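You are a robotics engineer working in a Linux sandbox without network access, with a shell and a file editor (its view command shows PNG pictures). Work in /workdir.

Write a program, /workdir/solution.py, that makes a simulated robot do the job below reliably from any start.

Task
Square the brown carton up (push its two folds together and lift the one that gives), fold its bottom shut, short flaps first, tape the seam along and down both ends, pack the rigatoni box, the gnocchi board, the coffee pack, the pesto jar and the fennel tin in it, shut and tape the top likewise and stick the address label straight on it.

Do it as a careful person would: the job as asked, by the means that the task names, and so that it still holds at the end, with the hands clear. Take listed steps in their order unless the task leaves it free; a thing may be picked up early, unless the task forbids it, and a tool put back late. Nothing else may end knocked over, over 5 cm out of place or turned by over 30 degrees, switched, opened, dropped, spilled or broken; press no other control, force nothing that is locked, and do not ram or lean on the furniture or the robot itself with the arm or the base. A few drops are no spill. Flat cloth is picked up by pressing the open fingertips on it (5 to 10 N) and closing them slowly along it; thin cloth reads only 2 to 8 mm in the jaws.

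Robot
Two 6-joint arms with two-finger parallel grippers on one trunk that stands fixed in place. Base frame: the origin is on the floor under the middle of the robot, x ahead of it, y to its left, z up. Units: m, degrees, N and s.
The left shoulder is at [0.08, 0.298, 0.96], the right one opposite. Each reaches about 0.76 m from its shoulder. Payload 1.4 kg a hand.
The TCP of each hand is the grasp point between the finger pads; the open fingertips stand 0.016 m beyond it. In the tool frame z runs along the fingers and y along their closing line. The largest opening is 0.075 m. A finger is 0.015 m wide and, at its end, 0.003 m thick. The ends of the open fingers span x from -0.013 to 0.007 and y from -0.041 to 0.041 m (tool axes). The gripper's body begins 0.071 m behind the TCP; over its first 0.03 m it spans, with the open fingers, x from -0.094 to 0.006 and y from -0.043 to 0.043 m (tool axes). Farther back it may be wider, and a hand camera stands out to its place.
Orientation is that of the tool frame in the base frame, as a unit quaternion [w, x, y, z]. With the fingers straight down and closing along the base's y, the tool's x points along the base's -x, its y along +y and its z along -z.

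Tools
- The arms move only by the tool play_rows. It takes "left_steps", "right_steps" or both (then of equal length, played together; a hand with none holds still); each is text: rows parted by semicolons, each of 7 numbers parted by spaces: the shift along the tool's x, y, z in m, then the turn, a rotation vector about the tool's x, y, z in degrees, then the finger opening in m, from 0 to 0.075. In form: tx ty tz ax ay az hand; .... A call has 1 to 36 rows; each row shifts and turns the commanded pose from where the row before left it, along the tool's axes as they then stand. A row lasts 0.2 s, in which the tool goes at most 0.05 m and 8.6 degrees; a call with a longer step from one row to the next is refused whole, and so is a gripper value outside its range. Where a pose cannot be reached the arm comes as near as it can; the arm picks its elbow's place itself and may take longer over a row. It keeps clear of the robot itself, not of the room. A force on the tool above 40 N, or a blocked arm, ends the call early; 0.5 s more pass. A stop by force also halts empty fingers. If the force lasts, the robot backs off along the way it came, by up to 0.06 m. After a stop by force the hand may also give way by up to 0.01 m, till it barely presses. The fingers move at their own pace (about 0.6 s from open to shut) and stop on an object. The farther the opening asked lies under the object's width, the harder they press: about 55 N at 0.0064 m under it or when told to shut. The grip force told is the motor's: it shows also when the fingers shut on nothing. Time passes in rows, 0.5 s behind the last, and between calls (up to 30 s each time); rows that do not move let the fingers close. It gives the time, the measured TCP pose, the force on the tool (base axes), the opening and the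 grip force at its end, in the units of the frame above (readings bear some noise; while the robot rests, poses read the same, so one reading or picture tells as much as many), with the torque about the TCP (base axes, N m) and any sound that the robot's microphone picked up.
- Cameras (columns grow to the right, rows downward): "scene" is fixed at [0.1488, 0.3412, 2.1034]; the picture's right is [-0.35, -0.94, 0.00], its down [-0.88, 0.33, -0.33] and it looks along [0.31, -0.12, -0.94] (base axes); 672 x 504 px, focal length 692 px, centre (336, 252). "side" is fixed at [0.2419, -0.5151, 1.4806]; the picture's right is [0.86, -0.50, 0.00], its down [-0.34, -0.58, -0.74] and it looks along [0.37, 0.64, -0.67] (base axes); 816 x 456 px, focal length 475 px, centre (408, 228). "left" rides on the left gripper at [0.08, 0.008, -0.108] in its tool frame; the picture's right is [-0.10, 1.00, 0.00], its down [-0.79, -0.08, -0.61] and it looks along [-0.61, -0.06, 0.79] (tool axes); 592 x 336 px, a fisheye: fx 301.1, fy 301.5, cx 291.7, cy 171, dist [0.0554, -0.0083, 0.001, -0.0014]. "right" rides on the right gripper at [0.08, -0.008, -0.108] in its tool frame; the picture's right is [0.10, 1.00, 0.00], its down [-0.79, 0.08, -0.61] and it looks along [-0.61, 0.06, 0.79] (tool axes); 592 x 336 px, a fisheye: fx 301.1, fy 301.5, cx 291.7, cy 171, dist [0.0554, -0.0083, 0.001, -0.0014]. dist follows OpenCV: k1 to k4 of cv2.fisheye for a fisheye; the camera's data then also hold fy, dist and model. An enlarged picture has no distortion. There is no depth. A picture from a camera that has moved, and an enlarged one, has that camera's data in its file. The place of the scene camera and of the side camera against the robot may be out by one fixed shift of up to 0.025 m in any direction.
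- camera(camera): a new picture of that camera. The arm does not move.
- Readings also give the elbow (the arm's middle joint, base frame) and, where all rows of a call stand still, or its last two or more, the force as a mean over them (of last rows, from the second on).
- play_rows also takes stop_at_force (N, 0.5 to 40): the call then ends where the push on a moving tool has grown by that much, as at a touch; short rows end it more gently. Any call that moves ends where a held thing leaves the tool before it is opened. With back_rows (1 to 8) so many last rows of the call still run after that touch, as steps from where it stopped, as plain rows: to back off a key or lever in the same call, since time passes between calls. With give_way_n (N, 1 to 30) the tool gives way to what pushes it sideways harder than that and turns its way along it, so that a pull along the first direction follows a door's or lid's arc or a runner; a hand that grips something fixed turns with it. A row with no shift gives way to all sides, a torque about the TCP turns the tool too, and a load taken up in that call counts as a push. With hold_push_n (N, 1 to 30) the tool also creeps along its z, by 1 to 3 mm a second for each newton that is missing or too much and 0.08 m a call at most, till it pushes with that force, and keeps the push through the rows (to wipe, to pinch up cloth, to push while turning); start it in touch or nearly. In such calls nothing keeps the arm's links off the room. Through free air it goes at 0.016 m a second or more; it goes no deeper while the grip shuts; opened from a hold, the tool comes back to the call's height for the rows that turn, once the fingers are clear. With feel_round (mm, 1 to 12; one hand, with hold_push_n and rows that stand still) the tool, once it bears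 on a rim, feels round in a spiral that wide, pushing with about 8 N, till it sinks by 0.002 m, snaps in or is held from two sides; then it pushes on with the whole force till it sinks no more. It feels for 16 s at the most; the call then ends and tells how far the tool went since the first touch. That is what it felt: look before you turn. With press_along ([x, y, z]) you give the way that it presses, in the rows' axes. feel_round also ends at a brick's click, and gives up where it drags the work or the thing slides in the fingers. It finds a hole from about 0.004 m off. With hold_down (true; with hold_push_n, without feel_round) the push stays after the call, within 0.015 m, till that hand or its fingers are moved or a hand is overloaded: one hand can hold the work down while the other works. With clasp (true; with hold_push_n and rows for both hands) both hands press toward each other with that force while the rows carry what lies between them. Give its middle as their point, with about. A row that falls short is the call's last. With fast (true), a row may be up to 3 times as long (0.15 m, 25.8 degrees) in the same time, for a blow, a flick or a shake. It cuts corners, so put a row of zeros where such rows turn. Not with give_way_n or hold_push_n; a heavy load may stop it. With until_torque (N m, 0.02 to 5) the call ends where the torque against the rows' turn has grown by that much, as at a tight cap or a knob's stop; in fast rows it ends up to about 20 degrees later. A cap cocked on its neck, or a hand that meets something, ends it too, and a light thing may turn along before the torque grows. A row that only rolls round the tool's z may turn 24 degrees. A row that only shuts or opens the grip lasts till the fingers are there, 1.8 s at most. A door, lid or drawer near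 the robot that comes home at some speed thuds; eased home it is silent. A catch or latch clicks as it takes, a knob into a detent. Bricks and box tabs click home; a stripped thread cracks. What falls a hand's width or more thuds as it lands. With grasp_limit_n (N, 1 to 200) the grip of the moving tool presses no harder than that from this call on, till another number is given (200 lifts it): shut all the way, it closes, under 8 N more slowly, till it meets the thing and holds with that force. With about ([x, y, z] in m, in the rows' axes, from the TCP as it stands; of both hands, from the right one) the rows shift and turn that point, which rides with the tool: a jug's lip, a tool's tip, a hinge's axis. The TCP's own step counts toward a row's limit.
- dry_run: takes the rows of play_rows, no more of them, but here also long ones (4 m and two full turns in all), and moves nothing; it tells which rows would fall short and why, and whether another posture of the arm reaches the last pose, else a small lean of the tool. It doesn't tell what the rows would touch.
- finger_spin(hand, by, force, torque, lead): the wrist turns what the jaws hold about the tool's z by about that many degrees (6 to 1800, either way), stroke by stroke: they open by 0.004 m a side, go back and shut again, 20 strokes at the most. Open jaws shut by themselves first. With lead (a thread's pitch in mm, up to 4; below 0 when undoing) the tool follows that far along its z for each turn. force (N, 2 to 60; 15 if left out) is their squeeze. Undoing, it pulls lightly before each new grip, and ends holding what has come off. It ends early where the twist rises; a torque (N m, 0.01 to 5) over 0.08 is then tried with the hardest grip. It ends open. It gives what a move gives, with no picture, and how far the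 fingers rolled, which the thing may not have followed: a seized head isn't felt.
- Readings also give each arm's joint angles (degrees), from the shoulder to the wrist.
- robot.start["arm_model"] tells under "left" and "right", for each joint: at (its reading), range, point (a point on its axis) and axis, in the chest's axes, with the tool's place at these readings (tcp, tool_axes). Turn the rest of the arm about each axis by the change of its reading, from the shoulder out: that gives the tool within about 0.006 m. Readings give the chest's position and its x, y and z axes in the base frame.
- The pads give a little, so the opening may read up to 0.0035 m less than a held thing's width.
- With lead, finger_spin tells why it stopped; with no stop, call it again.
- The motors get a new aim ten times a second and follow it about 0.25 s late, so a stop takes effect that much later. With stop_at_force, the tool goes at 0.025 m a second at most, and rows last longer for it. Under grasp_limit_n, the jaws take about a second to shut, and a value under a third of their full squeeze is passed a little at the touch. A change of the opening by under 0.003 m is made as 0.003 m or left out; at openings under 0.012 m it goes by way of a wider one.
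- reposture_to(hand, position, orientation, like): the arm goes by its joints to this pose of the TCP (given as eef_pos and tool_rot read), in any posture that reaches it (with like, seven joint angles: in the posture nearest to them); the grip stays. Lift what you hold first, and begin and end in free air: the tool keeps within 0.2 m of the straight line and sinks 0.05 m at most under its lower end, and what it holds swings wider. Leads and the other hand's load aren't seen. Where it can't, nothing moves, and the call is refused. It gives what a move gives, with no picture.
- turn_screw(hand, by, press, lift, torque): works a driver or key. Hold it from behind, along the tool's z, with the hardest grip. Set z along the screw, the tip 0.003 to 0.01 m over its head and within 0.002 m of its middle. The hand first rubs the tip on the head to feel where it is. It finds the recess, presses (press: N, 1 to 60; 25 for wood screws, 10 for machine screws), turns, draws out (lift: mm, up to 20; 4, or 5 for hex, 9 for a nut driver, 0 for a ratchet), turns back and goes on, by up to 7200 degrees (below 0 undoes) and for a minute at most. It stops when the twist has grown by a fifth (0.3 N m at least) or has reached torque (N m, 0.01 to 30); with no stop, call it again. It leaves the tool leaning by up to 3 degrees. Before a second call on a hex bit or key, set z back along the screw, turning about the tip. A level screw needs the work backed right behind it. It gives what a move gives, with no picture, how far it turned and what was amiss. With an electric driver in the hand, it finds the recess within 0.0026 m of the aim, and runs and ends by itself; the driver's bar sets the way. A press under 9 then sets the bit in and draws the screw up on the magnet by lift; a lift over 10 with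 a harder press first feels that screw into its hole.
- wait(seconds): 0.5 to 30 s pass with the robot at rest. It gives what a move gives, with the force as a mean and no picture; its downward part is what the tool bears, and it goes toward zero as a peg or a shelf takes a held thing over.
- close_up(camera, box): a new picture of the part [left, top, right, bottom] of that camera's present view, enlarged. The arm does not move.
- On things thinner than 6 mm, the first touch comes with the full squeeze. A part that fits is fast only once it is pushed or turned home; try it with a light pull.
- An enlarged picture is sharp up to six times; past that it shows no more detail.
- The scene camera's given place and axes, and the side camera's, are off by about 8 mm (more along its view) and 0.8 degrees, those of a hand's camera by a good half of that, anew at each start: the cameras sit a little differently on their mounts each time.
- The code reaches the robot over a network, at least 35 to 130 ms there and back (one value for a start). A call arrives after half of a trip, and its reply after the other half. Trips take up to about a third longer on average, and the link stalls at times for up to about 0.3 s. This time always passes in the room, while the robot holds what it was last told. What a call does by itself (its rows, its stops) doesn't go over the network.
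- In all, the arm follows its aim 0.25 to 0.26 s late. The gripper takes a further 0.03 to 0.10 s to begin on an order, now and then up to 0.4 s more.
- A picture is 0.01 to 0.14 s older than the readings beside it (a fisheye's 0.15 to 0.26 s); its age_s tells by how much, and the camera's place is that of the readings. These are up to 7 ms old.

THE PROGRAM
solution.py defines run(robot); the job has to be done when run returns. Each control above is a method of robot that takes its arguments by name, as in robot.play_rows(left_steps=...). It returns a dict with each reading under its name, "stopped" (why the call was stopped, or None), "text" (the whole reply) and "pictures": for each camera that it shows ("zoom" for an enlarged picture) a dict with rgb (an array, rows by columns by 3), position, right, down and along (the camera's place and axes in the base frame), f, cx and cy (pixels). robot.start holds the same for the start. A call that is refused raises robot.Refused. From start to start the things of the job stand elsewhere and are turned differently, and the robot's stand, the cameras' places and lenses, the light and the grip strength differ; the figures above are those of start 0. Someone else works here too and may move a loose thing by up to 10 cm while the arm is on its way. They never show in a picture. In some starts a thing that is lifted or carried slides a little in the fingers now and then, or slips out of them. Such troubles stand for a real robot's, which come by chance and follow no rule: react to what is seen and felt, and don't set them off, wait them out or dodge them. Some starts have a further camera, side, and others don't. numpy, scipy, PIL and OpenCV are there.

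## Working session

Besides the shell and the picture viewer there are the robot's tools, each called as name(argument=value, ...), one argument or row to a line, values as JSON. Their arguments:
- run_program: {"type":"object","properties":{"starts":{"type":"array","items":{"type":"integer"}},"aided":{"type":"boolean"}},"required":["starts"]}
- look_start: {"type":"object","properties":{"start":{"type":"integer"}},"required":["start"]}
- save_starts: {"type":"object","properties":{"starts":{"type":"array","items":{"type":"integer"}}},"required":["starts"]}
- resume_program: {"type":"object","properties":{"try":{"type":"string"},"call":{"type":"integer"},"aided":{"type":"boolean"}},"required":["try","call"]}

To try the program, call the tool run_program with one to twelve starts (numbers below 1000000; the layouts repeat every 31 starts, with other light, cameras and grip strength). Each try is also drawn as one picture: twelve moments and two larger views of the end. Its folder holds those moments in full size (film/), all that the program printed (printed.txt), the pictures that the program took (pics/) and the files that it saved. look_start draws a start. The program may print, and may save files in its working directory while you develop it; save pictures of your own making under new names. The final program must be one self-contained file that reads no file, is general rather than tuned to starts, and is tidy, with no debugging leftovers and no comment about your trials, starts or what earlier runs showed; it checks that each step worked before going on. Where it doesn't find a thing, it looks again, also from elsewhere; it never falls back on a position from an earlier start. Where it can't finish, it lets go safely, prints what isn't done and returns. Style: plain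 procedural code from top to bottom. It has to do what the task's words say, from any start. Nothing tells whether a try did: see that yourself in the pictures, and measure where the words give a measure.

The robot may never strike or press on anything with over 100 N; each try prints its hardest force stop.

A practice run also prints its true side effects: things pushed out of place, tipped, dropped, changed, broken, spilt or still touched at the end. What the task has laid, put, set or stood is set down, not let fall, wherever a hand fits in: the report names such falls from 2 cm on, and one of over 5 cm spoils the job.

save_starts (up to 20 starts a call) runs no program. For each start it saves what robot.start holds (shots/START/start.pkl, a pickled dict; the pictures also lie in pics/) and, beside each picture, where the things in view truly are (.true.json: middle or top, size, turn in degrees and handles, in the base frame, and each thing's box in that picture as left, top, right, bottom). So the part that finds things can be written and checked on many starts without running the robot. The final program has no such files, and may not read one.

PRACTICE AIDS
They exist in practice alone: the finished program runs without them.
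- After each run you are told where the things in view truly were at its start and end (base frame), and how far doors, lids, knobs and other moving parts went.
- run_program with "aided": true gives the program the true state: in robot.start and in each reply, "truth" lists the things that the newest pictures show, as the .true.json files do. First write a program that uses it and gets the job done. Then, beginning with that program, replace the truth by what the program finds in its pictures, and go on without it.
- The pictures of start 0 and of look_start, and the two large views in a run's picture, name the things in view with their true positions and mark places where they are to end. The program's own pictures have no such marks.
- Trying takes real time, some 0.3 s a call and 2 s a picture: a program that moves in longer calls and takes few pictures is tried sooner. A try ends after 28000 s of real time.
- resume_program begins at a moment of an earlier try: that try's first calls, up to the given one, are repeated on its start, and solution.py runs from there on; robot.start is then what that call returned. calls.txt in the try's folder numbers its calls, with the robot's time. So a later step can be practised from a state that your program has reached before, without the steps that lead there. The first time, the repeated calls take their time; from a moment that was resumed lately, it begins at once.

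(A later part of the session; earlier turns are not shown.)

```bash
cd /workdir; cat mot.py; cat f1.py; cat dev.py
```

```text
STIFFNESS = vec(380, 430, 230, 23, 13, 11)
TIP = vec(-0.003, 0.0, 0.016)
ZERO = np.zeros(3)
Way = namedtuple("Way", "p R grip push", defaults=(None, ZERO))


class State:
    """What the program knows: the robot, its last reply and the commanded poses."""


class Stopped(Exception):
    """A move did not get through."""


class Unfinished(Exception):
    """A step of the job cannot be done."""


S = State()


def read_pose(hand):
    w = S.last[hand + "_tool_rot"]
    return vec(*S.last[hand + "_eef_pos"]), Rot.from_quat([w[1], w[2], w[3], w[0]]).as_matrix()


def offset_pose(hand, p, R, offsets):
    """The pose that the tool has when the joints stand so many degrees further."""
    q = solve_arm(hand, p, R)[0]
    p0, R0 = arm_points(hand, q)[4:]
    p1, R1 = arm_points(hand, q + offsets)[4:]
    return p + p1 - p0, R1 @ R0.T @ R


def true_pose(hand, p, R, errors):
    """Where the tool is when it reads so. The errors begin with six of the joints and three of the arm's place."""
    p, R = offset_pose(hand, p, R, errors[:6])
    return p + errors[6:9], R


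def pose(hand):
    return true_pose(hand, *read_pose(hand), S.errors[hand])


def tip_at(hand):
    p, R = pose(hand)
    return p + R @ TIP


def force(hand):
    return vec(*S.last.get(hand + "_mean force", S.last[hand + "_ft_force"]))


def width(hand):
    return S.last[hand + "_grip_width"]


def call(tool, **args):
    reply = getattr(S.robot, tool)(**args)
    if "left_eef_pos" in reply:
        S.last = reply
    return reply


def begin(robot):
    S.robot, S.last = robot, robot.start
    S.errors = {"left": np.zeros(15), "right": np.zeros(15), "scene": np.zeros(6)}
    S.white, S.adrift = {}, set()
    S.load = {h: (0.0, ZERO) for h in SIDE}
    S.point, S.into = {h: TIP for h in SIDE}, ZERO
    S.first = {h: read_pose(h) for h in SIDE}
    S.sent = dict(S.first)
    S.goods, S.label, S.gun, S.around = {}, None, None, []
    S.cmd = {h: Way(*pose(h), 0.075) for h in SIDE}


def tool(azimuth, tilt=0.0, roll=0.0):
    """Tool axes: fingers down, leant by tilt so that they point along the azimuth, rolled about themselves."""
    return rz(azimuth) @ ry(-tilt) @ DOWN @ rz(roll)


def tip(p, R, grip=None, push=ZERO):
    """The waypoint that puts the middle between the fingertips at p."""
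    return Way(p - R @ TIP, R, grip, push)


def blend(a, b, t):
    return Way(a.p + t * (b.p - a.p), a.R @ turn(t * turn_of(a.R.T @ b.R)), b.grip, a.push + t * (b.push - a.push))


def eased(hand, p, R, spare=3.0):
    """The pose, turned about the working point or drawn in as little as keeps the joints off their ends."""
    point = p + R @ S.point[hand]
    for _ in range(40):
        q = solve_arm(hand, point - R @ S.point[hand], R)[0]
        allowed = np.clip(q, LIMITS[:, 0] + spare, LIMITS[:, 1] - spare)
        shoulder, _, pitch, _, _, R = arm_points(hand, allowed)
        if q[2] < 28:
            axis = np.cross(pitch - point, shoulder - point)
            if np.linalg.norm(axis) > 0.04:
                R = turn(unit(axis)) @ R
            else:
                point = point + 0.002 * unit(shoulder - point)
        elif np.abs(q - allowed).max() < 1:
            break
    return point - R @ S.point[hand], R


def command(hand, way):
    """The pose to ask for, so that the soft joints come to rest at the waypoint under its push and the load."""
    bend = np.zeros(6)
    weight, centre = S.load[hand]
    if weight or way.push.any():
        q = solve_arm(hand, way.p, way.R)[0]
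        near = [arm_points(hand, q + d)[4:] for d in np.vstack([np.zeros(6), 0.1 * np.eye(6)])]
        work = np.array([(p + R @ S.point[hand]) @ way.push + (p + R @ centre)[2] * weight for p, R in near])
        bend = np.degrees((work[1:] - work[0]) / np.radians(0.1) / STIFFNESS)
    errors = S.errors[hand]
    return eased(hand, *offset_pose(hand, way.p - errors[6:9], way.R, bend - errors[:6]))


def play(paths, step=0.03, swing=7.0, rest=0, **options):
    """Takes each hand through its list of waypoints; the lists run in step."""
    rows = {h: [] for h in paths}
    at = {h: S.cmd[h] for h in paths}
    sent = {h: S.sent[h] for h in paths}
    for k in range(max(len(w) for w in paths.values())):
        goal, n = {}, 1
        for h, ways in paths.items():
            g = Way(*ways[min(k, len(ways) - 1)])
            goal[h] = g._replace(grip=at[h].grip) if g.grip is None else g
            (p0, R0), sent[h] = sent[h], command(h, g)
            n = max(n, np.linalg.norm(sent[h][0] - p0) / step, np.linalg.norm(turn_of(R0.T @ sent[h][1])) / swing)
        n = int(np.ceil(n - 1e-6))
        for h in paths:
            rows[h] += [blend(at[h], goal[h], (i + 1) / n) for i in range(n)]
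        at = goal
    for h in rows:
        rows[h] += [rows[h][-1]] * rest
    for k in range(0, len(rows[h]), 36):
        for h in rows:
            text = []
            for way in rows[h][k:k + 36]:
                (p0, R0), (p1, R1) = S.sent[h], command(h, way)
                shift, spin = R0.T @ (p1 - p0), turn_of(R0.T @ R1)
                part = 1 / max(1.0, np.linalg.norm(shift) / 0.049, np.linalg.norm(spin) / 8.5)
                text.append("%.5f %.5f %.5f %.3f %.3f %.3f %.4f" % (*(part * shift), *(part * spin), way.grip))
                S.sent[h], S.cmd[h] = (p0 + R0 @ (part * shift), R0 @ turn(part * spin)), way
            options[h + "_steps"] = ";".join(text)
        reply = call("play_rows", **options)
        if reply["stopped"] or "out of reach" in reply["text"]:
            for h in rows:
                S.sent[h], S.cmd[h] = read_pose(h), Way(*pose(h), S.cmd[h].grip)
            S.adrift |= set(rows)
            raise Stopped(reply["stopped"] or "out of reach")


def contact(hand, way=None):
    """Where the hand's working point is, or would be at a waypoint."""
    p, R = pose(hand) if way is None else way[:2]
    return p + R @ S.point[hand]


def effort(hand):
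    """The force that the working point exerts, judged by how far it lags behind its waypoint."""
    way = S.cmd[hand]
    q = solve_arm(hand, way.p, way.R)[0]
    near = np.array([contact(hand, arm_points(hand, q + d)[4:]) for d in np.vstack([np.zeros(6), 0.1 * np.eye(6)])])
    lever = (near[1:] - near[0]) / np.radians(0.1)
    softness = lever.T @ (lever / STIFFNESS[:, None]) + 0.0006 * np.eye(3)
    return way.push + np.linalg.solve(softness, contact(hand, way) - contact(hand))


def guide(hand, ways, most=3.0, **options):
    """Like play for one hand, but makes up for what holds it back. Along its push the hand follows the surface."""
    for way in ways:
        into, drag = unit(way.push), effort(hand)
        for normal in (S.into, into):
            drag = drag - normal * (normal @ drag)
        drag *= min(1.0, most / (np.linalg.norm(drag) + 1e-9))
        depth = np.clip(into @ (contact(hand) - contact(hand, way)), -0.012, 0.012) if S.into @ into > 0.9 else 0.0
        S.into = into
        play({hand: [way._replace(p=way.p + depth * into, push=way.push + drag)]}, **options)


def raised(way, by, grip=None):
    return Way(way.p + by * Z, way.R, grip)


def drawn_back(way, by):
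    return Way(way.p - by * way.R @ Z, way.R, way.grip)


def joint_path(hand, *postures):
    """Waypoints along which the joints turn evenly from one posture to the next."""
    postures = [solve_arm(hand, *S.cmd[hand][:2])[0], *postures]
    return [Way(*arm_points(hand, a + t * (b - a))[4:], 0.075)
            for a, b in zip(postures, postures[1:]) for t in np.linspace(0.25, 1, 4)]


def swing_path(hand, goal, n=6):
    """Waypoints along which the joints turn evenly, while the hand's working point goes straight."""
    start = S.cmd[hand]
    q0, q1 = (solve_arm(hand, *eased(hand, *way[:2]))[0] for way in (start, goal))
    a, b = contact(hand, start), contact(hand, goal)
    turns = [arm_points(hand, q0 + (q1 - q0) * k / n)[5] for k in range(1, n)]
    return [Way(a + (b - a) * (k + 1) / n - R @ S.point[hand], R, goal.grip) for k, R in enumerate(turns)] + [goal]


def travel(goals, rest=0):
    """Takes the hands through free air. One that was stopped on an earlier move is given its place afresh."""
    play({h: swing_path(h, way) for h, way in goals.items()}, step=0.035, rest=rest)
    for hand in S.adrift & set(goals):
        x, y, z, w = Rot.from_matrix(S.sent[hand][1]).as_quat().tolist()
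        call("reposture_to", hand=hand, position=S.sent[hand][0].tolist(), orientation=[w, x, y, z])
        S.adrift.remove(hand)


def feel(hand, way, direction, far=0.03):
    """Steps from a waypoint along a direction till the working point is held back; gives how far it had got then."""
    play({hand: [way]}, rest=1)
    free = direction @ (contact(hand) - contact(hand, way))
    for depth in np.arange(0.005, far, 0.005):
        play({hand: [way._replace(p=way.p + depth * direction)]}, rest=1)
        reached = direction @ (contact(hand) - contact(hand, way))
        if depth + free - reached > 0.004:
            return reached
    return None
def main(robot):
    begin(robot); PEEK[0]=('push','eighty','cage','ninety','hundred','over','hang','bent','lean','near','half','down')
    flat=study_carton(); survey(flat); log('survey',len(S.goods)); S.box=flat; mark('survey')
    base=base_of(flat,2); break_creases(base,30)
    box,shape,_=need(locate(lying_on(base,(30,15,45,2))),'creases'); S.box=box; S.angle=shape[0]; mark('crease')
    base=swing_walls(base_of(box,shape[0]),shape[0])
    box,shape,_=need(locate(lying_on(base,(82,65,45))),'swing'); S.box=box; mark('square')
    need(shape[0]>68,'skew'); hold=(0,-WALL/2+0.03)
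    if strain(tipping(box,hold))>4:
        goal=free_spot(lying((0.43,-0.05),0),lambda b: tipping(b,hold)); shift_carton(box,goal); box=need(locate([(goal,85)]),'sh')[0]
    goal=free_spot(Box(vec(0.42,-0.04,ON_FLAPS),np.eye(3)),folding,(0,-10,10))
    tip_over(box,goal,hold)
    S.box=box=need(locate([(goal,86)]),'stand')[0]; mark('stand')
    fold_flaps(box)
    S.box=box=need(locate([(box,90)],(45,45,60,60)),'fold')[0]; mark('fold')
    goal=free_spot(Box(vec(0.42,-0.12,ON_FLAPS),rz(48)),taping,(0,-5,5))
    shift_carton(box,goal,7)
    S.box=box=need(locate([(goal,90)],(45,45,60,60)),'turn')[0]; mark('turn')
    S.around=[carton_block(box)]; S.gun=find_gun(True)
    fetch_gun(); mark('gun')
    hold_flaps(box); lay_tape(box)

import time, pickle, base64, zlib, traceback
from PIL import Image
np.set_printoptions(precision=3, suppress=True, linewidth=200)
NC=[0]; TRUTH={}; WARNED={}; PEEK=[()]; NP=[0]; PICS0={}
def log(*a):
    with open('log.txt','a') as f: print(*a,file=f)
def print(*a,file=None,_p=print):
    if file is None: log('PRINT',NC[0],*a); _p(*a)
    else: _p(*a,file=file)
_call=call
def call(tool,**args):
    t=time.time()
    r=_call(tool,**args); NC[0]+=1
    with open('trace.txt','a') as f:
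        s='%d %s t=%s real=%.1f '%(NC[0],tool,S.last['time_s'],time.time()-t)+str({k:v for k,v in args.items() if not k.endswith('_steps')})
        for h in SIDE:
            if h+'_steps' in args:
                p,R=pose(h); s+='\n    %s cmd %s err %s rot %s ff %s F %s w %.4f q %s'%(h[0],contact(h,S.cmd[h]).round(3),((contact(h)-contact(h,S.cmd[h]))*1000).round(0),turn_of(R@S.cmd[h][1].T).round(0),S.cmd[h].push.round(0),force(h).round(0),width(h),S.last[h+'_joint angles'])
        extra=[l for l in r['text'].split('\n') if l and not l.startswith(('left_','right_','chest','time_s','right joints allow','left joints allow','stops so far','head pan'))]
        if tool not in('camera','close_up') and (extra or r['stopped']):
            s+='\n    !! %s %s'%(r['stopped'],extra)
            if r['stopped'] or any(not e.startswith('heard: rip') for e in extra): log('!!',NC[0],(r['stopped'] or ' | '.join(extra))[:110])
        print(s,file=f)
    if 'truth' in r: TRUTH.update({t['name']:dict(t,call=NC[0]) for t in r['truth']})
    return r
def plain(v):
    if isinstance(v,tuple) and hasattr(v,'_fields'): return ('NT',type(v).__name__,tuple(v))
    if isinstance(v,dict): return {k:(np.zeros(x.shape[:2]+(0,),np.uint8) if k in('rgb','red') else plain(x)) for k,x in v.items()}
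    return v
def unplain(v):
    if isinstance(v,tuple) and len(v)==3 and isinstance(v[0],str) and v[0]=='NT': return globals()[v[1]](*v[2])
    if isinstance(v,dict): return {k:unplain(x) for k,x in v.items()}
    return v
def snapshot():
    if not PICS0: PICS0.update(plain(S.robot.start['pictures']))
    return NC[0],{k:plain(v) for k,v in S.__dict__.items() if k not in('robot','last')},PICS0,TRUTH
_play=play
def play(*a,**k):
    try: _play(*a,**k)
    except Stopped:
        peek('STOP',1); raise
    with open('states.pkl','ab') as f: pickle.dump(snapshot(),f)
def save(pic,name):
    Image.fromarray(np.ascontiguousarray(pic['rgb'])).save(name+'.png')
    pickle.dump({k:v for k,v in pic.items() if k!='rgb'},open(name+'.pkl','wb'))
def shot(name,cam,P=None,half=0.2):
    snapshot(); cam=cam if cam in PICS0 else 'scene'; full=PICS0[cam]
    if P is None or cam in SIDE: p=call('camera',camera=cam)['pictures'][cam]
    else:
        H,W=full['rgb'].shape[:2]; u,v=np.clip(project(full,P),20,(W-20,H-20)); r=half*full['f']/np.linalg.norm(P-full['position'])
        p=call('close_up',camera=cam,box=[int(max(0,u-r)),int(max(0,v-r*H/W)),int(min(W,u+r)),int(min(H,v+r*H/W))])['pictures']['zoom']
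    save(p,name); return p
def mark(name):
    pickle.dump(snapshot(),open('mark_%s.pkl'%name,'wb')); log('MARK',name,'call',NC[0],'t',S.last['time_s'])
def restore(robot):
    n,d,p,t=pickle.loads(zlib.decompress(base64.b64decode(RESUME[min(RESUME,key=lambda t:abs(t-robot.start.get('time_s',0)))])))
    NC[0]=n; S.__dict__.update(unplain(d)); PICS0.update(p); TRUTH.update(t); S.robot=robot
    S.last=robot.start
    if 'left_eef_pos' not in S.last: call('wait',seconds=0.5)
def angles():
    return ' '.join('%s=%.0f'%(''.join(w[0] for w in n.split()[2:]),t['now']) for n,t in sorted(TRUTH.items()) if 'now' in t and t['call']>NC[0]-4 and (abs(t['now'])>1.5) and not n.endswith(('left wall','back wall')))
_eased=eased
def eased(hand,p,R,spare=3.0):
    p1,R1=_eased(hand,p,R,spare); d=np.linalg.norm(turn_of(R1@R.T)); e=np.linalg.norm(p1+R1@S.point[hand]-p-R@S.point[hand])*1000
    if d+e>8 and d+e>WARNED.get((hand,NC[0]),(0,))[0]: WARNED[hand,NC[0]]=(d+e,'%s %s %s %.0fdeg %.0fmm'%([f.name for f in traceback.extract_stack() if f.name not in('play','command','eased','travel','swing_path','guide','<genexpr>','<dictcomp>')][-1],p.round(2),solve_arm(hand,p,R)[0].round(0),d,e))
    return p1,R1
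def peek(n,always=0,c=None,half=0.36):
    NP[0]+=1
    if always or PEEK[0] is None or n in PEEK[0]:
        shot('p%03d_%s'%(NC[0],n),'side',getattr(S,'focus',vec(0.42,-0.07,0.86)) if c is None else c,half); log('  peek',NC[0],n,angles())
def gauge(p):
    G,a,b=S.gauge; return b+G@(vec(*p)-a)
_study_carton=study_carton
def study_carton():
    snapshot(); TRUTH.update({t['name']:dict(t,call=0) for t in S.robot.start.get('truth',[])})
    box=_study_carton(); S.gauge=(np.eye(3),ZERO,ZERO)
    if 'brown carton' in TRUTH:
        c=TRUTH['brown carton']; F=rz(c['yaw']+90); S.gauge=(rz(heading(box.F))@F.T,vec(*c['centre'][:2],0)-0.085*F@Y,middle_of(box)*vec(1,1,0))
    log('cal',(S.gauge[2]-S.gauge[1])*1000,'%.1f'%bearing(S.gauge[0]@X),[S.errors[h][:6].round(1) for h in SIDE]); return box
_carton_pictures=carton_pictures; KEPT=[None]
def carton_pictures(box):
    KEPT[0]=_carton_pictures(box); return KEPT[0]
def packed(pic): return dict({k:v for k,v in pic.items() if k not in('raw','red')},rgb=cv2.imencode('.png',np.clip(np.where(pic['rgb']>0,np.maximum(pic['rgb'],2),0),0,255).astype(np.uint8))[1])
_locate=locate
def locate(guesses,*a,**k):
    box=guesses[0][0]; r=_locate(guesses,*a,**k); s=''; t=TRUTH.get('brown carton'); tm=None
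    pickle.dump(([packed(p) for p in KEPT[0]],[(tuple(b),x) for b,x in guesses],a,k,dict(TRUTH),S.gauge,NC[0]),open('loc_%03d.pkl'%NC[0],'wb'))
    if r:
        m=middle_of(r[0]); S.focus=m
        s='%s h %.0f off %s %s sup %.2f'%(m[:2],heading(r[0].F),((r[0].c-box.c)[:2]*1000).round(0),r[1][:5].round(0),r[2])
        new={k:t for k,t in TRUTH.items() if t['call']>NC[0]-4}
        for p,q in (('brown carton','brown carton back wall'),('brown carton left wall','brown carton right wall')):
            if p in new and q in new: tm=gauge((vec(*new[p]['centre'])+new[q]['centre'])/2)
        if tm is not None: s+=' err %s'%((m-tm)*1000).round(0)
        if 'brown carton' in new: s+=' %.0f'%(wrap(2*(heading(r[0].F)-t['yaw']-90-bearing(S.gauge[0]@X)))/2)
    log('LOC',NC[0],s or None,'|',angles()); return r
def report():
    W={}
    for k,v in WARNED.items(): W[k[0],v[1].split()[0]]=max(W.get((k[0],v[1].split()[0]),(0,)),(v[0],k[1],v[1]))
    for k,v in W.items():
        if k[1]!='watch': log('EASED',k[0],*v[1:])
    WARNED.clear()
def run(robot):
    try: main(robot)
    except (Stopped,Unfinished) as e: log('FAIL',type(e).__name__,str(e)[:60],[f.name for f in traceback.extract_tb(e.__traceback__)][2:5])
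    except Exception: log(traceback.format_exc()[-700:])
    report(); log('END',NC[0],S.last['time_s'])
```

```bash
cd /workdir; cat kin.py; cat plan.py; cat build.py; cat lg.sh tr.sh
```

```text
from collections import namedtuple

import cv2
import numpy as np
from scipy.spatial.transform import Rotation as Rot

TABLE = 0.74
SIDE = {"left": 1.0, "right": -1.0}
LIMITS = np.array([[-148, 173], [-88, 118], [2, 175], [-88, 88], [2, 178], [-118, 118]], float)
DOWN = np.diag([-1.0, 1.0, -1.0])
WRIST_TO_TCP = np.array([0.044, 0.0, 0.1664])
X, Y, Z = np.eye(3)


def vec(*a):
    return np.array(a, float)


def unit(v):
    v = np.asarray(v, float)
    return v / (np.linalg.norm(v) + 1e-12)


def rx(a):
    c, s = np.cos(np.radians(a)), np.sin(np.radians(a))
    return np.array([[1, 0, 0], [0, c, -s], [0, s, c]])


def ry(a):
    c, s = np.cos(np.radians(a)), np.sin(np.radians(a))
    return np.array([[c, 0, s], [0, 1, 0], [-s, 0, c]])


def rz(a):
    c, s = np.cos(np.radians(a)), np.sin(np.radians(a))
    return np.array([[c, -s, 0], [s, c, 0], [0, 0, 1]])


def turn(v):
    return Rot.from_rotvec(np.radians(v)).as_matrix()


def turn_of(R):
    return np.degrees(Rot.from_matrix(R).as_rotvec())


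def wrap(a):
    return (a + 180.0) % 360.0 - 180.0


def sin(a):
    return np.sin(np.radians(a))


def cos(a):
    return np.cos(np.radians(a))


def ramp(a, xs, ys):
    return float(np.interp(a, xs, ys))


def bearing(v):
    return np.degrees(np.arctan2(v[1], v[0]))


def arm_points(hand, q):
    """Shoulder, elbow, wrist pitch joint, wrist middle, TCP and tool axes for six joint angles."""
    s = SIDE[hand]
    A = rz(-s * q[0])
    shoulder = vec(0.06, 0.3 * s, 0.96) + A @ vec(0.02, 0, 0)
    elbow = shoulder + A @ ry(q[1]) @ vec(0, 0, 0.264)
    pitch = elbow + A @ ry(q[1] + q[2]) @ vec(-0.06, 0, 0.245)
    wrist = pitch + A @ ry(q[1] + q[2] + q[3]) @ vec(0, 0, 0.074)
    R = A @ ry(q[1] + q[2] + q[3] - 180) @ rx(s * (q[4] - 90)) @ DOWN @ rz(-s * q[5])
    return shoulder, elbow, pitch, wrist, wrist + R @ WRIST_TO_TCP, R


def solve_arm(hand, p, R):
    """Joint angles for a TCP pose and the smallest margin to a limit in degrees (below 0: out of reach)."""
    s = SIDE[hand]
    w = p - R @ WRIST_TO_TCP - vec(0.06, 0.3 * s, 0.96)
    az = np.degrees(np.arctan2(w[1], w[0]))
    M = rz(-az) @ R
    z = M[:, 2]
    yaw = np.degrees(np.arcsin(np.clip(z[1], -1, 1)))
    phi = wrap(np.degrees(np.arctan2(-z[0], -z[2])) + 45) - 45
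    N = (ry(phi) @ rx(yaw) @ DOWN).T @ M
    roll = np.degrees(np.arctan2(N[1, 0], N[0, 0]))
    r = np.hypot(w[0], w[1]) - 0.02 + 0.074 * np.sin(np.radians(phi))
    h = w[2] + 0.074 * np.cos(np.radians(phi))
    a, b, d = 0.264, 0.25224, np.hypot(r, h)
    c = (d * d - a * a - b * b) / (2 * a * b)
    bend = np.arccos(np.clip(c, -1, 1))
    q2 = np.degrees(np.arctan2(r, h) - np.arctan2(b * np.sin(bend), a + b * np.cos(bend)))
    q3 = np.degrees(bend) + 13.76
    q = vec(-s * az, q2, q3, phi + 180 - q2 - q3, 90 + s * yaw, -s * roll)
    margin = min((q - LIMITS[:, 0]).min(), (LIMITS[:, 1] - q).min(), (a + b - d) * 1000)
    return q, margin


CAMERA = vec(0.08, 0, -0.108)
REST = vec(8, -55, 130, 75, 90, 0)
ROLLER, HUB, HANDLE, GUN_MASS = 0.012, vec(-0.106, 0.06, 0), vec(-0.2, 0.036, -0.003), vec(-0.12, 0.045, 0)


def block(middle, yaw, length, breadth, top, bottom=TABLE):
    return vec(middle[0], middle[1], (top + bottom) / 2), rz(yaw), vec(length, breadth, top - bottom) / 2


STAND = block((0, 0), 0, 0.316, 0.86, 0.893, 0.82)


def loose_blocks(without=None):
    """The goods on the table, the label's feeder and the tape gun."""
    blocks = [block(at.p, at.yaw, GOODS[name].size[0], GOODS[name].size[-1], at.p[2])
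              for name, at in S.goods.items() if name != without]
    if S.label:
        blocks.append(block(S.label.p + 0.026 * rz(S.label.yaw) @ X, S.label.yaw, 0.15, 0.14, 0.82))
    if S.gun:
        G = rz(S.gun.yaw)
        blocks += [block(S.gun.p, S.gun.yaw, 0.11, 0.11, 0.8), block(S.gun.p + G @ vec(-0.04, -0.035, 0), S.gun.yaw, 0.32, 0.06, 0.8)]
    return blocks


def room_blocks():
    """The table, the robot's stand, and all that lies to the left of the goods or behind them."""
    return [block((0.5, 0), 0, 3, 3, TABLE, 0), STAND,
            block((0.5, S.left_bound + 0.5), 0, 3, 1, 2), block((S.far_bound + 0.5, 0.5), 0, 1, 1.2, 1.0)]


def carton_block(box):
    return block(box.c, heading(box.F), 2 * HALF_WIDE + 0.01, 2 * HALF_LONG + 0.01, box.c[2] + FLAP)


def gaps(points, blocks):
    """How far each point is from the nearest block."""
    middle, F, half = (np.array(part) for part in zip(*blocks))
    d = np.abs(np.einsum("...mj,mjk->...mk", points[..., None, :] - middle, F)) - half
    return (np.linalg.norm(np.maximum(d, 0), axis=-1) + np.minimum(d.max(-1), 0)).min(-1)


def to_spare(hand, way):
    """How many degrees the joints have left at a waypoint; below 0, it is out of reach."""
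    errors = S.errors[hand]
    q, spare = solve_arm(hand, way.p - errors[6:9], way.R)
    return min(spare + 3, (q - errors[:6] - LIMITS[:, 0]).min(), (LIMITS[:, 1] - q + errors[:6]).min(), q[2] - 24 + min(spare, 0))


def strain(pairs):
    """How many degrees the joints lack for these waypoints of the hands; nearness to the robot's stand adds to it."""
    return sum(max(0, 3 - to_spare(h, way)) + 1000 * max(0, 0.028 - leeway(h, way, [STAND])) for pair in pairs for h, way in pair.items())


def leeway(hand, way, blocks):
    """The room between the arm and the blocks."""
    q = solve_arm(hand, way.p, way.R)[0]
    shoulder, elbow, pitch, wrist, _, _ = arm_points(hand, q)
    half = (0.075 if way.grip is None else way.grip) / 2
    fingers = [(x, s * y, z, r) for s in (1, -1) for x, y, z, r in
               ((0.003, half + 0.001, 0.012, 0.003), (-0.009, half + 0.001, 0.012, 0.003), (-0.004, half + 0.006, -0.015, 0.007),
                (-0.03, half + 0.006, -0.015, 0.007), (-0.012, half + 0.022, -0.058, 0.009), (-0.07, half + 0.022, -0.058, 0.009),
                (-0.005, 0.035, -0.083, 0.012), (-0.083, 0.035, -0.083, 0.012))]
    own = np.array(fingers + [(-0.044, 0, -0.125, 0.032), (-0.044, 0, -0.166, 0.035), (*CAMERA, 0.022)])
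    motor = wrist + 0.065 * unit(np.cross(np.cross(Z, pitch - shoulder), pitch - wrist))
    points = np.vstack([way.p + own[:, :3] @ way.R.T, motor, np.linspace(pitch, elbow, 5)])
    return (gaps(points, blocks) - np.r_[own[:, 3], 0.03, [0.042] * 5]).min()


def look_at(hand, target, distance, azimuths, blocks=()):
    """Takes a picture of the target with the hand's camera, from as steeply above as the arm allows."""
    blocks, now = [*blocks, *room_blocks(), *loose_blocks()], solve_arm(hand, *S.cmd[hand][:2])[0]

    def view(azimuth, tilt):
        R = tool(azimuth, tilt - 22)
        way = Way(target - distance * tool(azimuth, tilt) @ Z - R @ CAMERA, R, 0.075)
        swing = np.abs(solve_arm(hand, way.p, R)[0] - now).max()
        return tilt + 0.1 * swing + 9999 * max(0, 0.025 - leeway(hand, way, blocks)) + 50 * strain([{hand: way}]), way

    travel({hand: min((view(a, t) for a in azimuths for t in range(0, 61, 10)), key=lambda v: v[0])[1]}, rest=1)
    return snap(hand)


def free_spot(ideal, work, yaws=(0,), margin=0.02):
    """The carton as near to the ideal as it stands well on the table, is clear of other things, and lets the hands work."""
    shifts, options = np.arange(-0.18, 0.181, 0.01), []
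    moves = np.stack(np.meshgrid(shifts, shifts, [0.0]), -1).reshape(-1, 3)
    for yaw in yaws:
        box = moved(ideal, (0, 0, yaw))
        rim = np.array([on(box, a * HALF_WIDE, b * HALF_LONG, up) for a in (-1, -0.5, 0, 0.5, 1) for b in np.linspace(-1, 1, 7)
                        for up in (-WALL, -0.04, 0.02, FLAP)]) * vec(1, 1, 0) + (TABLE + 0.01) * Z
        gap = np.array([gaps(moves + point, loose_blocks()) for point in np.unique(rim.round(3), axis=0)]).min(0)
        short = np.maximum(S.edge + 0.09 - middle_of(box)[0], 0.19 - rim[:, 0].min()) - moves[:, 0]
        costs = np.linalg.norm(moves, axis=1) + 0.002 * abs(yaw) + 10 * np.maximum(0, margin - gap) + 20 * np.maximum(0, short)
        options += [(costs[k], moved(box, moves[k])) for k in np.argsort(costs)[:250]]
    best = (np.inf, ideal)
    for cost, box in sorted(options, key=lambda option: option[0]):
        if cost < best[0]:
            best = min(best, (cost + 0.008 * strain(work(box)), box), key=lambda option: option[0])
    return best[1]


def watch(box):
    """Puts both hands up beside the carton, with their cameras on it."""
    middle = middle_of(box)
    travel({h: tip(vec(min(middle[0] - 0.07, 0.36), middle[1] + 0.21 * s, middle[2] + 0.17), tool(-65 * s, 28), 0.075)
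            for h, s in SIDE.items()}, rest=1)


def carton_pictures(box):
    return [snap("scene", middle_of(box), 0.25), snap("left"), snap("right")]


def locate(guesses, upper=(0, 0, 0, 0), lower=0):
    """Looks where the carton is and how its walls and upper flaps stand. Gives None if it isn't as expected.

    A guess is a place and the angle between the walls."""
    watch(guesses[0][0])
    pics = carton_pictures(guesses[0][0])
    loose = np.r_[8.0, [3.0 + 17 * (0 < a < 90) for a in upper], [2.0 * (lower == 0)] * 4]
    best = (None, None, 0)
    for shift in ((0, 0, 0), (0.06, 0, 0), (-0.06, 0, 0), (0, 0.06, 0), (0, -0.06, 0), (0, 0, 20), (0, 0, -20)):
        for box, angle in guesses:
            if best[2] < 0.6:
                best = max(best, fit_carton(pics, moved(box, shift), vec(angle, *upper, *[lower] * 4), loose), key=lambda fit: fit[2])
    return best if best[2] > 0.4 else None
import sys,base64,zlib,pickle,os,glob
# usage: build.py exp.py [run_start markname|call]...
parts=open('parts.txt').read().split()
s=''.join(open(f).read() for f in parts)+open('dev.py').read()
R={}
for run,at in zip(sys.argv[2::2],sys.argv[3::2]):
    d=glob.glob('runs/%03d_*'%int(run.split('_')[0]))
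    d=[x for x in d if '_' not in run or x.endswith('start'+run.split('_')[1])][0]
    if at.isdigit():
        f=open(d+'/states.pkl','rb'); st=None
        while True:
            try: x=pickle.load(f)
            except EOFError: break
            if x[0]<=int(at): st=x
        b=pickle.dumps(st)
    else: b=open(d+'/mark_%s.pkl'%at,'rb').read()
    n=pickle.loads(b)[0]; t=[float(l.split()[1]) for l in open(d+'/calls.txt') if l.split() and l.split()[0]==str(n)]
    R[t[0] if t else 0]=base64.b64encode(zlib.compress(b)).decode(); print('resume',d,'at call',n,t)
s+='RESUME=%r\n'%R
s+=open('x.py').read()+open(sys.argv[1]).read()
compile(s,'solution.py','exec'); open('solution.py','w').write(s)
#!/bin/bash
# logs of all starts of a run: lg.sh [runNo] [grep -v pattern]
N=${1:-$(ls /workdir/runs | sort | tail -1 | cut -d_ -f1)}
for d in /workdir/runs/$(printf %03d $((10#$N)))_*; do echo "== ${d##*/}"; grep -v "${2:-^cal\|^survey}" $d/log.txt | sed 's/^  peek \([0-9]*\) /\1:/; s/^MARK \([a-z]*\) call \([0-9]*\) t \([0-9]*\).*/<\1 \2 \3s>/; s/  */ /g; s/\. / /g; s/\.\]/]/g; s/\[ /[/g; s/^ short /s/' | cut -c1-230 | paste -sd'|' | sed 's/|LOC/\nLOC/g; s/|FAIL/\nFAIL/; s/|EASED/\nEASED/g; s/|/; /g'; done; date
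#!/bin/bash
# compact trace: tr.sh from to [rundir]
R=${3:-$(python3 -c "from util import *;print(last())")}
awk -v a=$1 -v b=$2 '/^[0-9]/{p=($1>=a && $1<=b)} p' $R/trace.txt | sed 's/ q \[.*//; s/{}//; s/ real=[0-9.]*//' | grep -v 'close_up\|camera' | cut -c1-170 | paste -sd' ' | sed 's/ \([0-9]* \(play_rows\|wait\|reposture_to\)\)/\n\1/g; s/play_rows//g; s/  */ /g; s/\. / /g; s/\.\]/]/g; s/\[ /[/g; s/ ff \[-\?0 -\?0 -\?0\]//g; s/!! None//g'
```

```bash
cd /workdir; cat see.py
```

```text
HALF_LONG, HALF_WIDE, WALL, FLAP, CARD = 0.1215, 0.0865, 0.111, 0.086, 0.0032
Box = namedtuple("Box", "c F")
Find = namedtuple("Find", "p yaw score")


def on(box, across, along, up):
    """A point by the carton's own axes, from the middle of its upper rim."""
    return box.c + box.F @ vec(across, along, up)


def heading(F):
    return bearing(F @ Y) - 90


def project(pic, P):
    c = (np.asarray(P, float) - pic["position"]) @ np.array([pic["right"], pic["down"], pic["along"]]).T
    if pic.get("model") == "fisheye":
        r = np.hypot(c[..., 0], c[..., 1]) + 1e-9
        t = np.minimum(np.arctan2(r, c[..., 2]), 1.5)
        k = t * (1 + sum(d * t ** (2 * i + 2) for i, d in enumerate(pic["dist"]))) / r
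    else:
        k = 1 / np.maximum(c[..., 2], 1e-6)
    return np.stack([pic["cx"] + pic["f"] * k * c[..., 0], pic["cy"] + pic.get("fy", pic["f"]) * k * c[..., 1]], -1)


def sample(image, uv):
    uv = np.clip(uv - 0.5, -9, 9999).astype(np.float32)
    return cv2.remap(image, uv[..., 0], uv[..., 1], cv2.INTER_LINEAR)


def shifted(pic, position, spin):
    return dict(pic, position=position, **{axis: spin @ pic[axis] for axis in ("right", "down", "along")})


def placed(pic, errors):
    """The picture with its camera where these errors put it. The last six are those of the camera's mount."""
    pic = pic.get("raw", pic)
    position, spin = pic["position"] + errors[-6:-3], turn(errors[-3:])
    if pic["name"] in SIDE:
        p0, R0 = pic["read"]
        p1, R1 = true_pose(pic["name"], p0, R0, errors)
        position, spin = p1 + R1 @ R0.T @ (pic["position"] - p0) + R1 @ errors[-6:-3], R1 @ spin @ R0.T
    return dict(shifted(pic, position, spin), raw=pic)


def developed(pic, camera):
    """Takes the colour cast out of a picture, blacks out the camera's own hand and places the camera."""
    pic = dict(pic, name=camera, red=pic["rgb"][..., 0], read=read_pose(camera) if camera in SIDE else None)
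    view, rgb = placed(pic, S.errors[camera]), pic["rgb"].astype(np.float32) + 1
    if camera in SIDE:
        p, R = pose(camera)
        half, hidden = width(camera) / 2, np.zeros(pic["rgb"].shape[:2], np.uint8)
        finger = [vec(0.008, half, 0.018), vec(0.008, half + 0.006, 0.018), vec(-0.014, half, 0.018),
                  vec(-0.003, half + 0.034, -0.062), vec(-0.08, half + 0.034, -0.062), vec(-0.08, half, -0.062),
                  vec(0.008, half, -0.062), vec(-0.014, half + 0.006, 0.018)]
        plate = [vec(x, y, z) for x in (-0.09, 0.008) for y in (-0.048, 0.048) for z in (-0.095, -0.06)]
        for part in (finger, finger * vec(1, -1, 1), plate):
            cv2.fillConvexPoly(hidden, cv2.convexHull(project(view, p + np.array(part) @ R.T).astype(np.int32)), 1)
        rgb[cv2.dilate(hidden, np.ones((15, 15), np.uint8)) > 0] = 0
    if camera not in S.white:
        table = np.stack(np.meshgrid(np.arange(0.33, 0.66, 0.01), np.arange(-0.5, 0.44, 0.01), [TABLE]), -1)[:, :, 0]
        colours = sample(rgb, project(view, table)).reshape(-1, 3)
        colours = colours[colours.min(1) > 1]
        white = np.median(colours[colours[:, 2] >= np.percentile(colours[:, 2], 75)], 0)
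        S.white[camera] = white / white[1]
    pic["rgb"] = view["rgb"] = rgb / S.white[camera].astype(np.float32)
    return view


def snap(camera, middle=None, radius=0.3):
    """A new picture; from the scene camera, an enlarged one of what lies within the radius of the middle."""
    if middle is None or camera in SIDE:
        return developed(call("camera", camera=camera)["pictures"][camera], camera)
    whole = S.overview
    size = vec(*whole["rgb"].shape[1::-1])
    half = np.minimum(size / 2, size / size[1] * radius * whole["f"] / np.linalg.norm(middle - whole["position"]))
    centre = np.clip(project(placed(whole, S.errors[camera]), middle), half, size - half)
    box = [int(v) for v in (*(centre - half), *(centre + half))]
    return developed(call("close_up", camera=camera, box=box)["pictures"]["zoom"], camera)


def adjust(misfit, x, spread, scale, rounds=3, prior=0.0):
    """Robust least squares for x, which is expected within the spread of the prior."""
    for _ in range(rounds):
        r = misfit(x)
        J = np.column_stack([(misfit(x + 0.001 * d) - r) / 0.001 for d in np.diag(spread)])
        w = 1 / (scale ** 2 + r ** 2)
        x = x - spread * np.linalg.solve(J.T @ (w[:, None] * J) + np.eye(len(x)), J.T @ (w * r) + (x - prior) / spread)
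    return x


def slabs(box, shape):
    """Walls and flaps as a corner and three edges each.

    The shape is the angle between the walls, then how far the upper and the lower flaps are folded in:
    near, far, right, left."""
    across = 0.17 * vec(sin(shape[0]), -cos(shape[0]), 0)
    near = -across / 2 - 0.12 * Y
    parts = []
    for k, (start, run) in enumerate(((near + 0.24 * Y, -0.24 * Y), (near + across, 0.24 * Y),
                                      (near, across), (near + 0.24 * Y + across, -across))):
        along, low = unit(run), 0.004 * (k > 1)
        out = np.cross(along, Z)
        parts.append([start - 0.0025 * along - low * Z, run + 0.005 * along, (2 * low - WALL) * Z, CARD * out])
        for angle, hinge, up in ((shape[1 + k], -low * Z, Z), (shape[5 + k], (low - WALL) * Z, -Z)):
            face = sin(angle) * up + cos(angle) * out
            parts.append([start + hinge + 0.001 * along + CARD / 2 * (out - face), run - 0.002 * along,
                          FLAP * (cos(angle) * up - sin(angle) * out), CARD * face])
    parts = np.array(parts) @ box.F.T
    parts[:, 0] += box.c
    if box.F[2, 0] > 0.5:
        parts[:, 0, 2] += TABLE + CARD + 0.085 * sin(shape[0]) - box.c[2]
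    return parts


RIM = np.array([(1, *where, side) for t in np.linspace(0.08, 0.92, 8) for end in (0, 1) for side in (0, 1)
                for where in ((t, end), (end, t))])


def outline(pic, parts):
    """Points on the slabs' outline in a picture: their slab, their place on it and a step outward."""
    slab, spot = np.repeat(np.arange(len(parts)), len(RIM)), np.tile(RIM, (len(parts), 1))
    P = np.einsum("nk,nkj->nj", spot, parts[slab])
    edge = np.where(spot[:, 1:2] % 1 > 0, parts[slab, 1], parts[slab, 2])
    out = np.cross(edge, P - pic["position"])
    out *= np.sign((out * (P - parts[slab, 0] - parts[slab, 1:].sum(1) / 2)).sum(1, keepdims=True))
    out /= np.linalg.norm(out, axis=1, keepdims=True) + 1e-12
    inverse = np.linalg.inv(parts[:, 1:])
    eye = np.einsum("mj,mjk->mk", pic["position"] - parts[:, 0], inverse)
    free = np.ones(len(P), bool)
    for step in (0.0002, 0.008):
        ray = np.einsum("nj,mjk->nmk", P + step * out - pic["position"], inverse) + 1e-12
        a, b = -eye / ray, (1 - eye) / ray
        free &= (np.minimum(a, b).max(2) > np.maximum(a, b).min(2)).all(1)
    uv = project(pic, P)
    along = project(pic, P + 0.01 * edge) - uv
    normal = along[:, ::-1] * vec(1, -1) / (np.linalg.norm(along, axis=1, keepdims=True) + 1e-12)
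    normal *= np.sign((normal * (project(pic, P + 0.001 * out) - uv)).sum(1, keepdims=True))
    free &= sample(pic["rgb"], uv[None])[0].min(1) > 1
    return slab[free], spot[free], uv[free], normal[free]


def brownness(rgb):
    return (rgb[..., 0] - rgb[..., 2]) / (rgb.sum(-1) + 20)


def card_edges(pic, parts, reach):
    """Looks across the outline, so many pixels each way, for where brown card ends on a pale ground."""
    slab, spot, uv, normal = outline(pic, parts)
    if len(uv) == 0:
        return slab, spot, uv, normal, 0
    steps = np.arange(-reach - 4, reach + 4.01, 0.5)
    rgb = sample(pic["rgb"], uv[:, None] + steps[:, None] * normal[:, None])
    inner, outer = rgb[:, :-16], rgb[:, 16:]
    fits = (brownness(inner) > 0.11) & (brownness(outer) < 0.06) & (outer[..., 2] > 1.05 * inner[..., 2])
    tint = rgb[..., 0] - 1.6 * rgb[..., 2]
    fall = (tint[:, :-4] - tint[:, 4:])[:, 5:-5]
    strength = fall[:, 1:-1] * fits
    rows, best = np.arange(len(uv)), (strength / (1 + (steps[8:-8] / reach) ** 2)).argmax(1)
    a, b, c = (fall[rows, best + k] for k in range(3))
    off = steps[8 + best] + 0.5 * np.clip(0.5 * (a - c) / np.minimum(a - 2 * b + c, -1e-6), -1, 1)
    good = strength[rows, best] > 12
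    return slab[good], spot[good], (uv + off[:, None] * normal)[good], normal[good], len(uv)


def edge_misfit(pic, parts, edges):
    slab, spot, uv, normal, _ = edges
    return ((project(pic, np.einsum("nk,nkj->nj", spot, parts[slab])) - uv) * normal).sum(1)


def moved(box, by):
    """The carton shifted on the table and turned."""
    return Box(box.c + vec(by[0], by[1], 0), rz(by[2]) @ box.F)


FLAT = vec(2, 0, 0, 0, 0, 0, 0, 0, 0)
FINGER_END = vec(0.0047, 0.0398, 0.0148)
ARM_SPREAD = np.r_[[2.0] * 6, [0.012] * 3, [0.005] * 3, [0.5] * 3]
SCENE_SPREAD = np.r_[[0.018] * 3, [0.8] * 3]


def finger_ends(pic, errors):
    """Where the picture should show the ends of the wide open fingers."""
    p, R = true_pose(pic["name"], *pic["read"], errors)
    return project(placed(pic, errors), p + FINGER_END * [[1, -1, 1], [1, 1, 1]] @ R.T)


def seen_finger_ends(pics):
    """The ends of the two dark shapes that stay in all pictures of one hand."""
    still = np.percentile([pic["red"] for pic in pics], 70, axis=0).astype(np.float32)
    ends = []
    for u, v in finger_ends(pics[0], np.zeros(15)).astype(int):
        part = cv2.resize(still[v - 30:v + 40, u - 40:u + 40], None, fx=4, fy=4)
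        dark = part < (np.percentile(part, 2) + np.median(part)) / 2
        _, pieces, stats, _ = cv2.connectedComponentsWithStats(dark.astype(np.uint8))
        rows, columns = np.nonzero(pieces == 1 + stats[1:, cv2.CC_STAT_AREA].argmax())
        end = rows < rows.min() + 8
        ends.append((u - 40 + (columns[end].mean() + 0.5) / 4, v - 30 + (rows[end].mean() + 0.5) / 4))
    return np.array(ends)


def calibrate(pics, box):
    """Finds the errors of both arms and of the cameras from pictures of the flat carton; gives the carton."""
    parts, edges = slabs(box, FLAT), []
    for pic in pics:
        def loose(x):
            return shifted(pic, pic["position"] + x[:3], turn(x[3:]))
        x = np.zeros(6)
        for reach in (40, 30, 20, 10, 5, 3):
            found = card_edges(loose(x), parts, reach)
            x = adjust(lambda x: edge_misfit(loose(x), parts, found), x, np.r_[[0.015] * 3, [4.0] * 3], reach / 5)
        edges.append(found)

    def unpacked(x):
        errors = {"left": x[:15], "right": x[15:30], "scene": x[30:36]}
        return errors, [placed(pic, errors[pic["name"]]) for pic in pics], slabs(moved(box, x[36:]), FLAT)

    def misfit(x):
        errors, views, parts = unpacked(x)
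        fingers = [np.tile((finger_ends(own[h][0], errors[h]) - ends[h]).ravel(), 40) for h in SIDE]
        return np.concatenate([edge_misfit(view, parts, found) for view, found in zip(views, edges)] + fingers)

    own = {h: [pic for pic in pics if pic["name"] == h] for h in SIDE}
    ends = {h: seen_finger_ends(own[h]) for h in SIDE}
    x, spread = np.zeros(39), np.r_[ARM_SPREAD / 4, ARM_SPREAD / 4, SCENE_SPREAD, 0.05, 0.05, 5.0]
    for scale in (20, 8, 3, 1.5):
        x = adjust(misfit, x, spread, scale, 2)
    for reach in (8, 4):
        _, views, parts = unpacked(x)
        edges = [card_edges(view, parts, reach) for view in views]
        x = adjust(misfit, x, spread, 1.0, 2)
    S.errors, views, parts = unpacked(x)
    support = {name: sum((np.abs(edge_misfit(view, parts, found)) < 1.5).sum() for view, found in zip(views, edges)
                         if view["name"] == name) / (1 + sum(found[4] for view, found in zip(views, edges) if view["name"] == name))
               for name in S.errors}
    return moved(box, x[36:]), support


def top_view(pic, middle, half, pixel):
    """The picture as seen from above on the level of the middle; rows run along x, columns along y."""
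    xs, ys = (np.arange(-h, h + pixel / 2, pixel) for h in np.broadcast_to(half, 2))
    P = middle + np.stack(np.meshgrid(xs, ys, [0.0], indexing="ij"), -1)[:, :, 0]
    blur = 0.4 * pixel * pic["f"] / np.linalg.norm(middle - pic["position"])
    rgb, uv = pic["rgb"], project(pic, P)
    seen = cv2.erode((sample(rgb, uv).min(2) > 0.5).astype(np.uint8), np.ones((7, 7), np.uint8)) > 0
    return sample(cv2.GaussianBlur(rgb, (0, 0), max(blur, 0.3)), uv), seen, P


def edge_field(image):
    """The edges' directions, as the two parts of their doubled angle, and their strength."""
    gx, gy = (cv2.Sobel(image, cv2.CV_32F, *axis, scale=0.125).reshape(*image.shape[:2], -1) for axis in ((1, 0), (0, 1)))
    return (gx * gx - gy * gy).mean(2), (2 * gx * gy).mean(2), (gx * gx + gy * gy).mean(2)


def footprint(size, yaw):
    """The corners of a rectangle with two sides, or points round a disc with a diameter alone."""
    if len(size) == 1:
        return np.array([rz(a) @ X * size[0] / 2 for a in range(0, 360, 15)])
    return np.array([rz(yaw) @ vec(a * size[0], b * size[1], 0) / 2 for a, b in ((1, 1), (-1, 1), (-1, -1), (1, -1))])


def stencil(points, pixel):
    """The hull of the points, and the band round it."""
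    n = int(np.abs(points[:, :2]).max() / pixel) + 7
    fine = np.zeros((8 * n + 4, 8 * n + 4), np.uint8)
    cv2.fillConvexPoly(fine, cv2.convexHull(np.round(points[:, 1::-1] / pixel * 4 + 4 * n + 1.5).astype(np.int32)), 255)
    inside = cv2.resize(fine, None, fx=0.25, fy=0.25, interpolation=cv2.INTER_AREA).astype(np.float32) / 255
    return inside, cv2.dilate(inside, cv2.getStructuringElement(cv2.MORPH_ELLIPSE, (9, 9))) - inside


def match(pic, middle, half, pixel, size, colour, yaws, depth=0.0, allowed=None):
    """The best place for a level top of some colour, with sides of that depth. The score is 2 at the most."""
    rgb, seen, P = top_view(pic, middle, np.add(half, np.linalg.norm(size) / 2 + depth + 4 * pixel), pixel)
    a, b, strength = edge_field(cv2.GaussianBlur(np.log(rgb + 15), (0, 0), 0.7))
    a, b = (part * seen / (strength + 0.015 ** 2) for part in (a, b))
    tinted = colour(rgb) * seen
    within = (np.abs(P - middle)[..., :2] <= np.add(half, 1e-6)).all(2) & (True if allowed is None else allowed(P))
    eye, best = pic["position"] - middle, Find(middle, 0.0, -9.0)
    for yaw in yaws if len(size) > 1 else [0]:
        top = footprint(size, yaw)
        inside, band = stencil(np.vstack([top, top + (eye - top) * depth / (eye[2] + depth)]), pixel)
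        ka, kb, weight = edge_field(inside)
        score = sum(cv2.filter2D(image.astype(np.float32), -1, kernel, borderType=cv2.BORDER_CONSTANT) for image, kernel in
                    ((a, ka / weight.sum()), (b, kb / weight.sum()), (tinted, inside / inside.sum() - 0.5 * band / band.sum())))
        score = np.where(within, score, -9)
        at = np.unravel_index(score.argmax(), score.shape)
        if score[at] > best.score:
            best = Find(P[at], float(yaw), float(score[at]))
    return best


def tinted(green, blue):
    """A test for colours whose green and blue, as parts of their red, lie in these ranges."""
    def test(rgb):
        parts = (rgb[..., 1:] + 3) / (rgb[..., :1] + 3)
        low, high = np.transpose([green, blue])
        return np.clip(np.minimum(parts - low, high - parts) / 0.04 + 0.5, 0, 1).prod(-1)
    return test


def pale(rgb):
    brightness = cv2.dilate(rgb.min(2), np.ones((3, 3), np.uint8))
    return np.clip(brightness / (np.percentile(brightness, 92) + 1) * 4 - 2.4, 0, 1) * tinted((0.92, 1.1), (0.92, 1.15))(rgb)


BROWN, RED = tinted((0.68, 0.87), (0.3, 0.66)), tinted((0.1, 0.68), (0.1, 0.64))
LABEL, LABEL_LEVEL = (0.114, 0.076), TABLE + 0.075
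Good = namedtuple("Good", "size height depth colour")
GOODS = {"rigatoni box": Good((0.125, 0.052), 0.042, 0.042, tinted((0.8, 0.98), (0.66, 0.89))),
         "gnocchi board": Good((0.12, 0.052), 0.016, 0.016, tinted((0.68, 0.83), (0.36, 0.64))),
         "coffee pack": Good((0.085, 0.05), 0.04, 0.04, RED),
         "pesto jar": Good((0.05,), 0.053, 0.0, tinted((0.82, 0.97), (0.3, 0.66))),
         "fennel tin": Good((0.054,), 0.04, 0.0, tinted((0.97, 1.12), (1.025, 1.25)))}


def find_good(pic, name, near, half, level=TABLE, allowed=None):
    """Looks for one of the goods as it lies on that level, first roughly and then closely."""
    size, height, depth, colour = GOODS[name]
    middle = vec(near[0], near[1], level + height)
    rough = match(pic, middle, half, 0.003, size, colour, range(0, 180, 9), depth, allowed)
    return match(pic, rough.p, 0.016, 0.0012, size, colour, rough.yaw + np.arange(-10, 11, 2), depth)


def lying(middle, yaw, angle=90):
    """The carton on its side with its upper end toward the robot, for some angle between its walls."""
    F = rz(yaw) @ ry(-90)
    return Box(vec(middle[0], middle[1], TABLE + CARD + 0.085 * sin(angle)) + WALL / 2 * F @ Z, F)


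def middle_of(box):
    return on(box, 0, 0, -WALL / 2)


def find_flat_carton(pic):
    found = match(pic, vec(0.4, -0.1, TABLE + 0.007), (0.25, 0.3), 0.006, (0.28, 0.412), BROWN, range(-60, 61, 3))
    return lying(found.p, found.yaw, FLAT[0]) if found.score > 1.1 else None


def fit_carton(pics, box, shape, loose):
    """Fits the carton's place, and its shape within the loose degrees, to its outline in the pictures.

    The share of the outline that is seen where it should be tells how good the fit is."""
    def misfit(x):
        parts = slabs(moved(box, x), shape + x[3:])
        return np.concatenate([edge_misfit(pic, parts, found) / scale for pic, found, scale in zip(pics, edges, pixels)])

    pixels = [0.001 * pic["f"] / np.linalg.norm(middle_of(box) - pic["position"]) for pic in pics]
    x, spread = np.zeros(12), np.r_[0.02, 0.02, 8.0, loose] / 5 + 1e-6
    for millimetres in (45, 35, 25, 16, 10, 7, 5):
        edges = [card_edges(pic, slabs(moved(box, x), shape + x[3:]), max(3.0, millimetres * scale)) for pic, scale in zip(pics, pixels)]
        x = adjust(misfit, x, spread, max(1.5, millimetres / 5), 2)
    return moved(box, x), shape + x[3:], (np.abs(misfit(x)) < 3).sum() / (1 + sum(found[4] for found in edges))


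def near_table_edge(pic):
    """How far ahead the pale table top begins."""
    rgb, seen, P = top_view(pic, vec(0.35, -0.05, TABLE), (0.3, 0.5), 0.005)
    plain = (tinted((0.92, 1.08), (0.88, 1.12))(rgb) > 0.5) & (rgb[..., 2] > 0.6 * np.percentile(rgb[seen][:, 2], 85))
    share = (plain & seen).sum(1) / (seen.sum(1) + 1)
    return P[np.cumsum(share - 0.2).argmin(), 0, 0]


def find_hub(pic, near, half):
    """The red disc in the middle of the tape gun's roll."""
    rough = match(pic, vec(near[0], near[1], TABLE + 0.052), half, 0.003, (0.074,), RED, None)
    return match(pic, rough.p, 0.006, 0.001, (0.074,), RED, None)


def find_handle(pic, hub):
    """The tape gun's red handle; its yaw points toward the roll."""
    rough = match(pic, hub, 0.15, 0.003, (0.132, 0.024), RED, range(0, 180, 6), 0.035,
                  lambda P: np.abs(np.linalg.norm(P - hub, axis=-1) - 0.13) < 0.015)
    found = match(pic, rough.p, 0.012, 0.001, (0.132, 0.024), RED, rough.yaw + np.arange(-6, 7), 0.035)
    return found._replace(yaw=wrap(found.yaw + 180 * ((hub - found.p) @ rz(found.yaw) @ X < 0)))


def find_label(pic, near, half, level):
    """The white label; its yaw is that of its length, away from the right shoulder."""
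    rough = match(pic, vec(near[0], near[1], level), half, 0.003, LABEL, pale, range(0, 180, 6))
    found = match(pic, rough.p, 0.008, 0.0008, LABEL, pale, rough.yaw + np.arange(-6, 7))
    outward = bearing(found.p - vec(0.06, -0.3, 0))
    return found._replace(yaw=outward + wrap(2 * (found.yaw - outward)) / 2)
```

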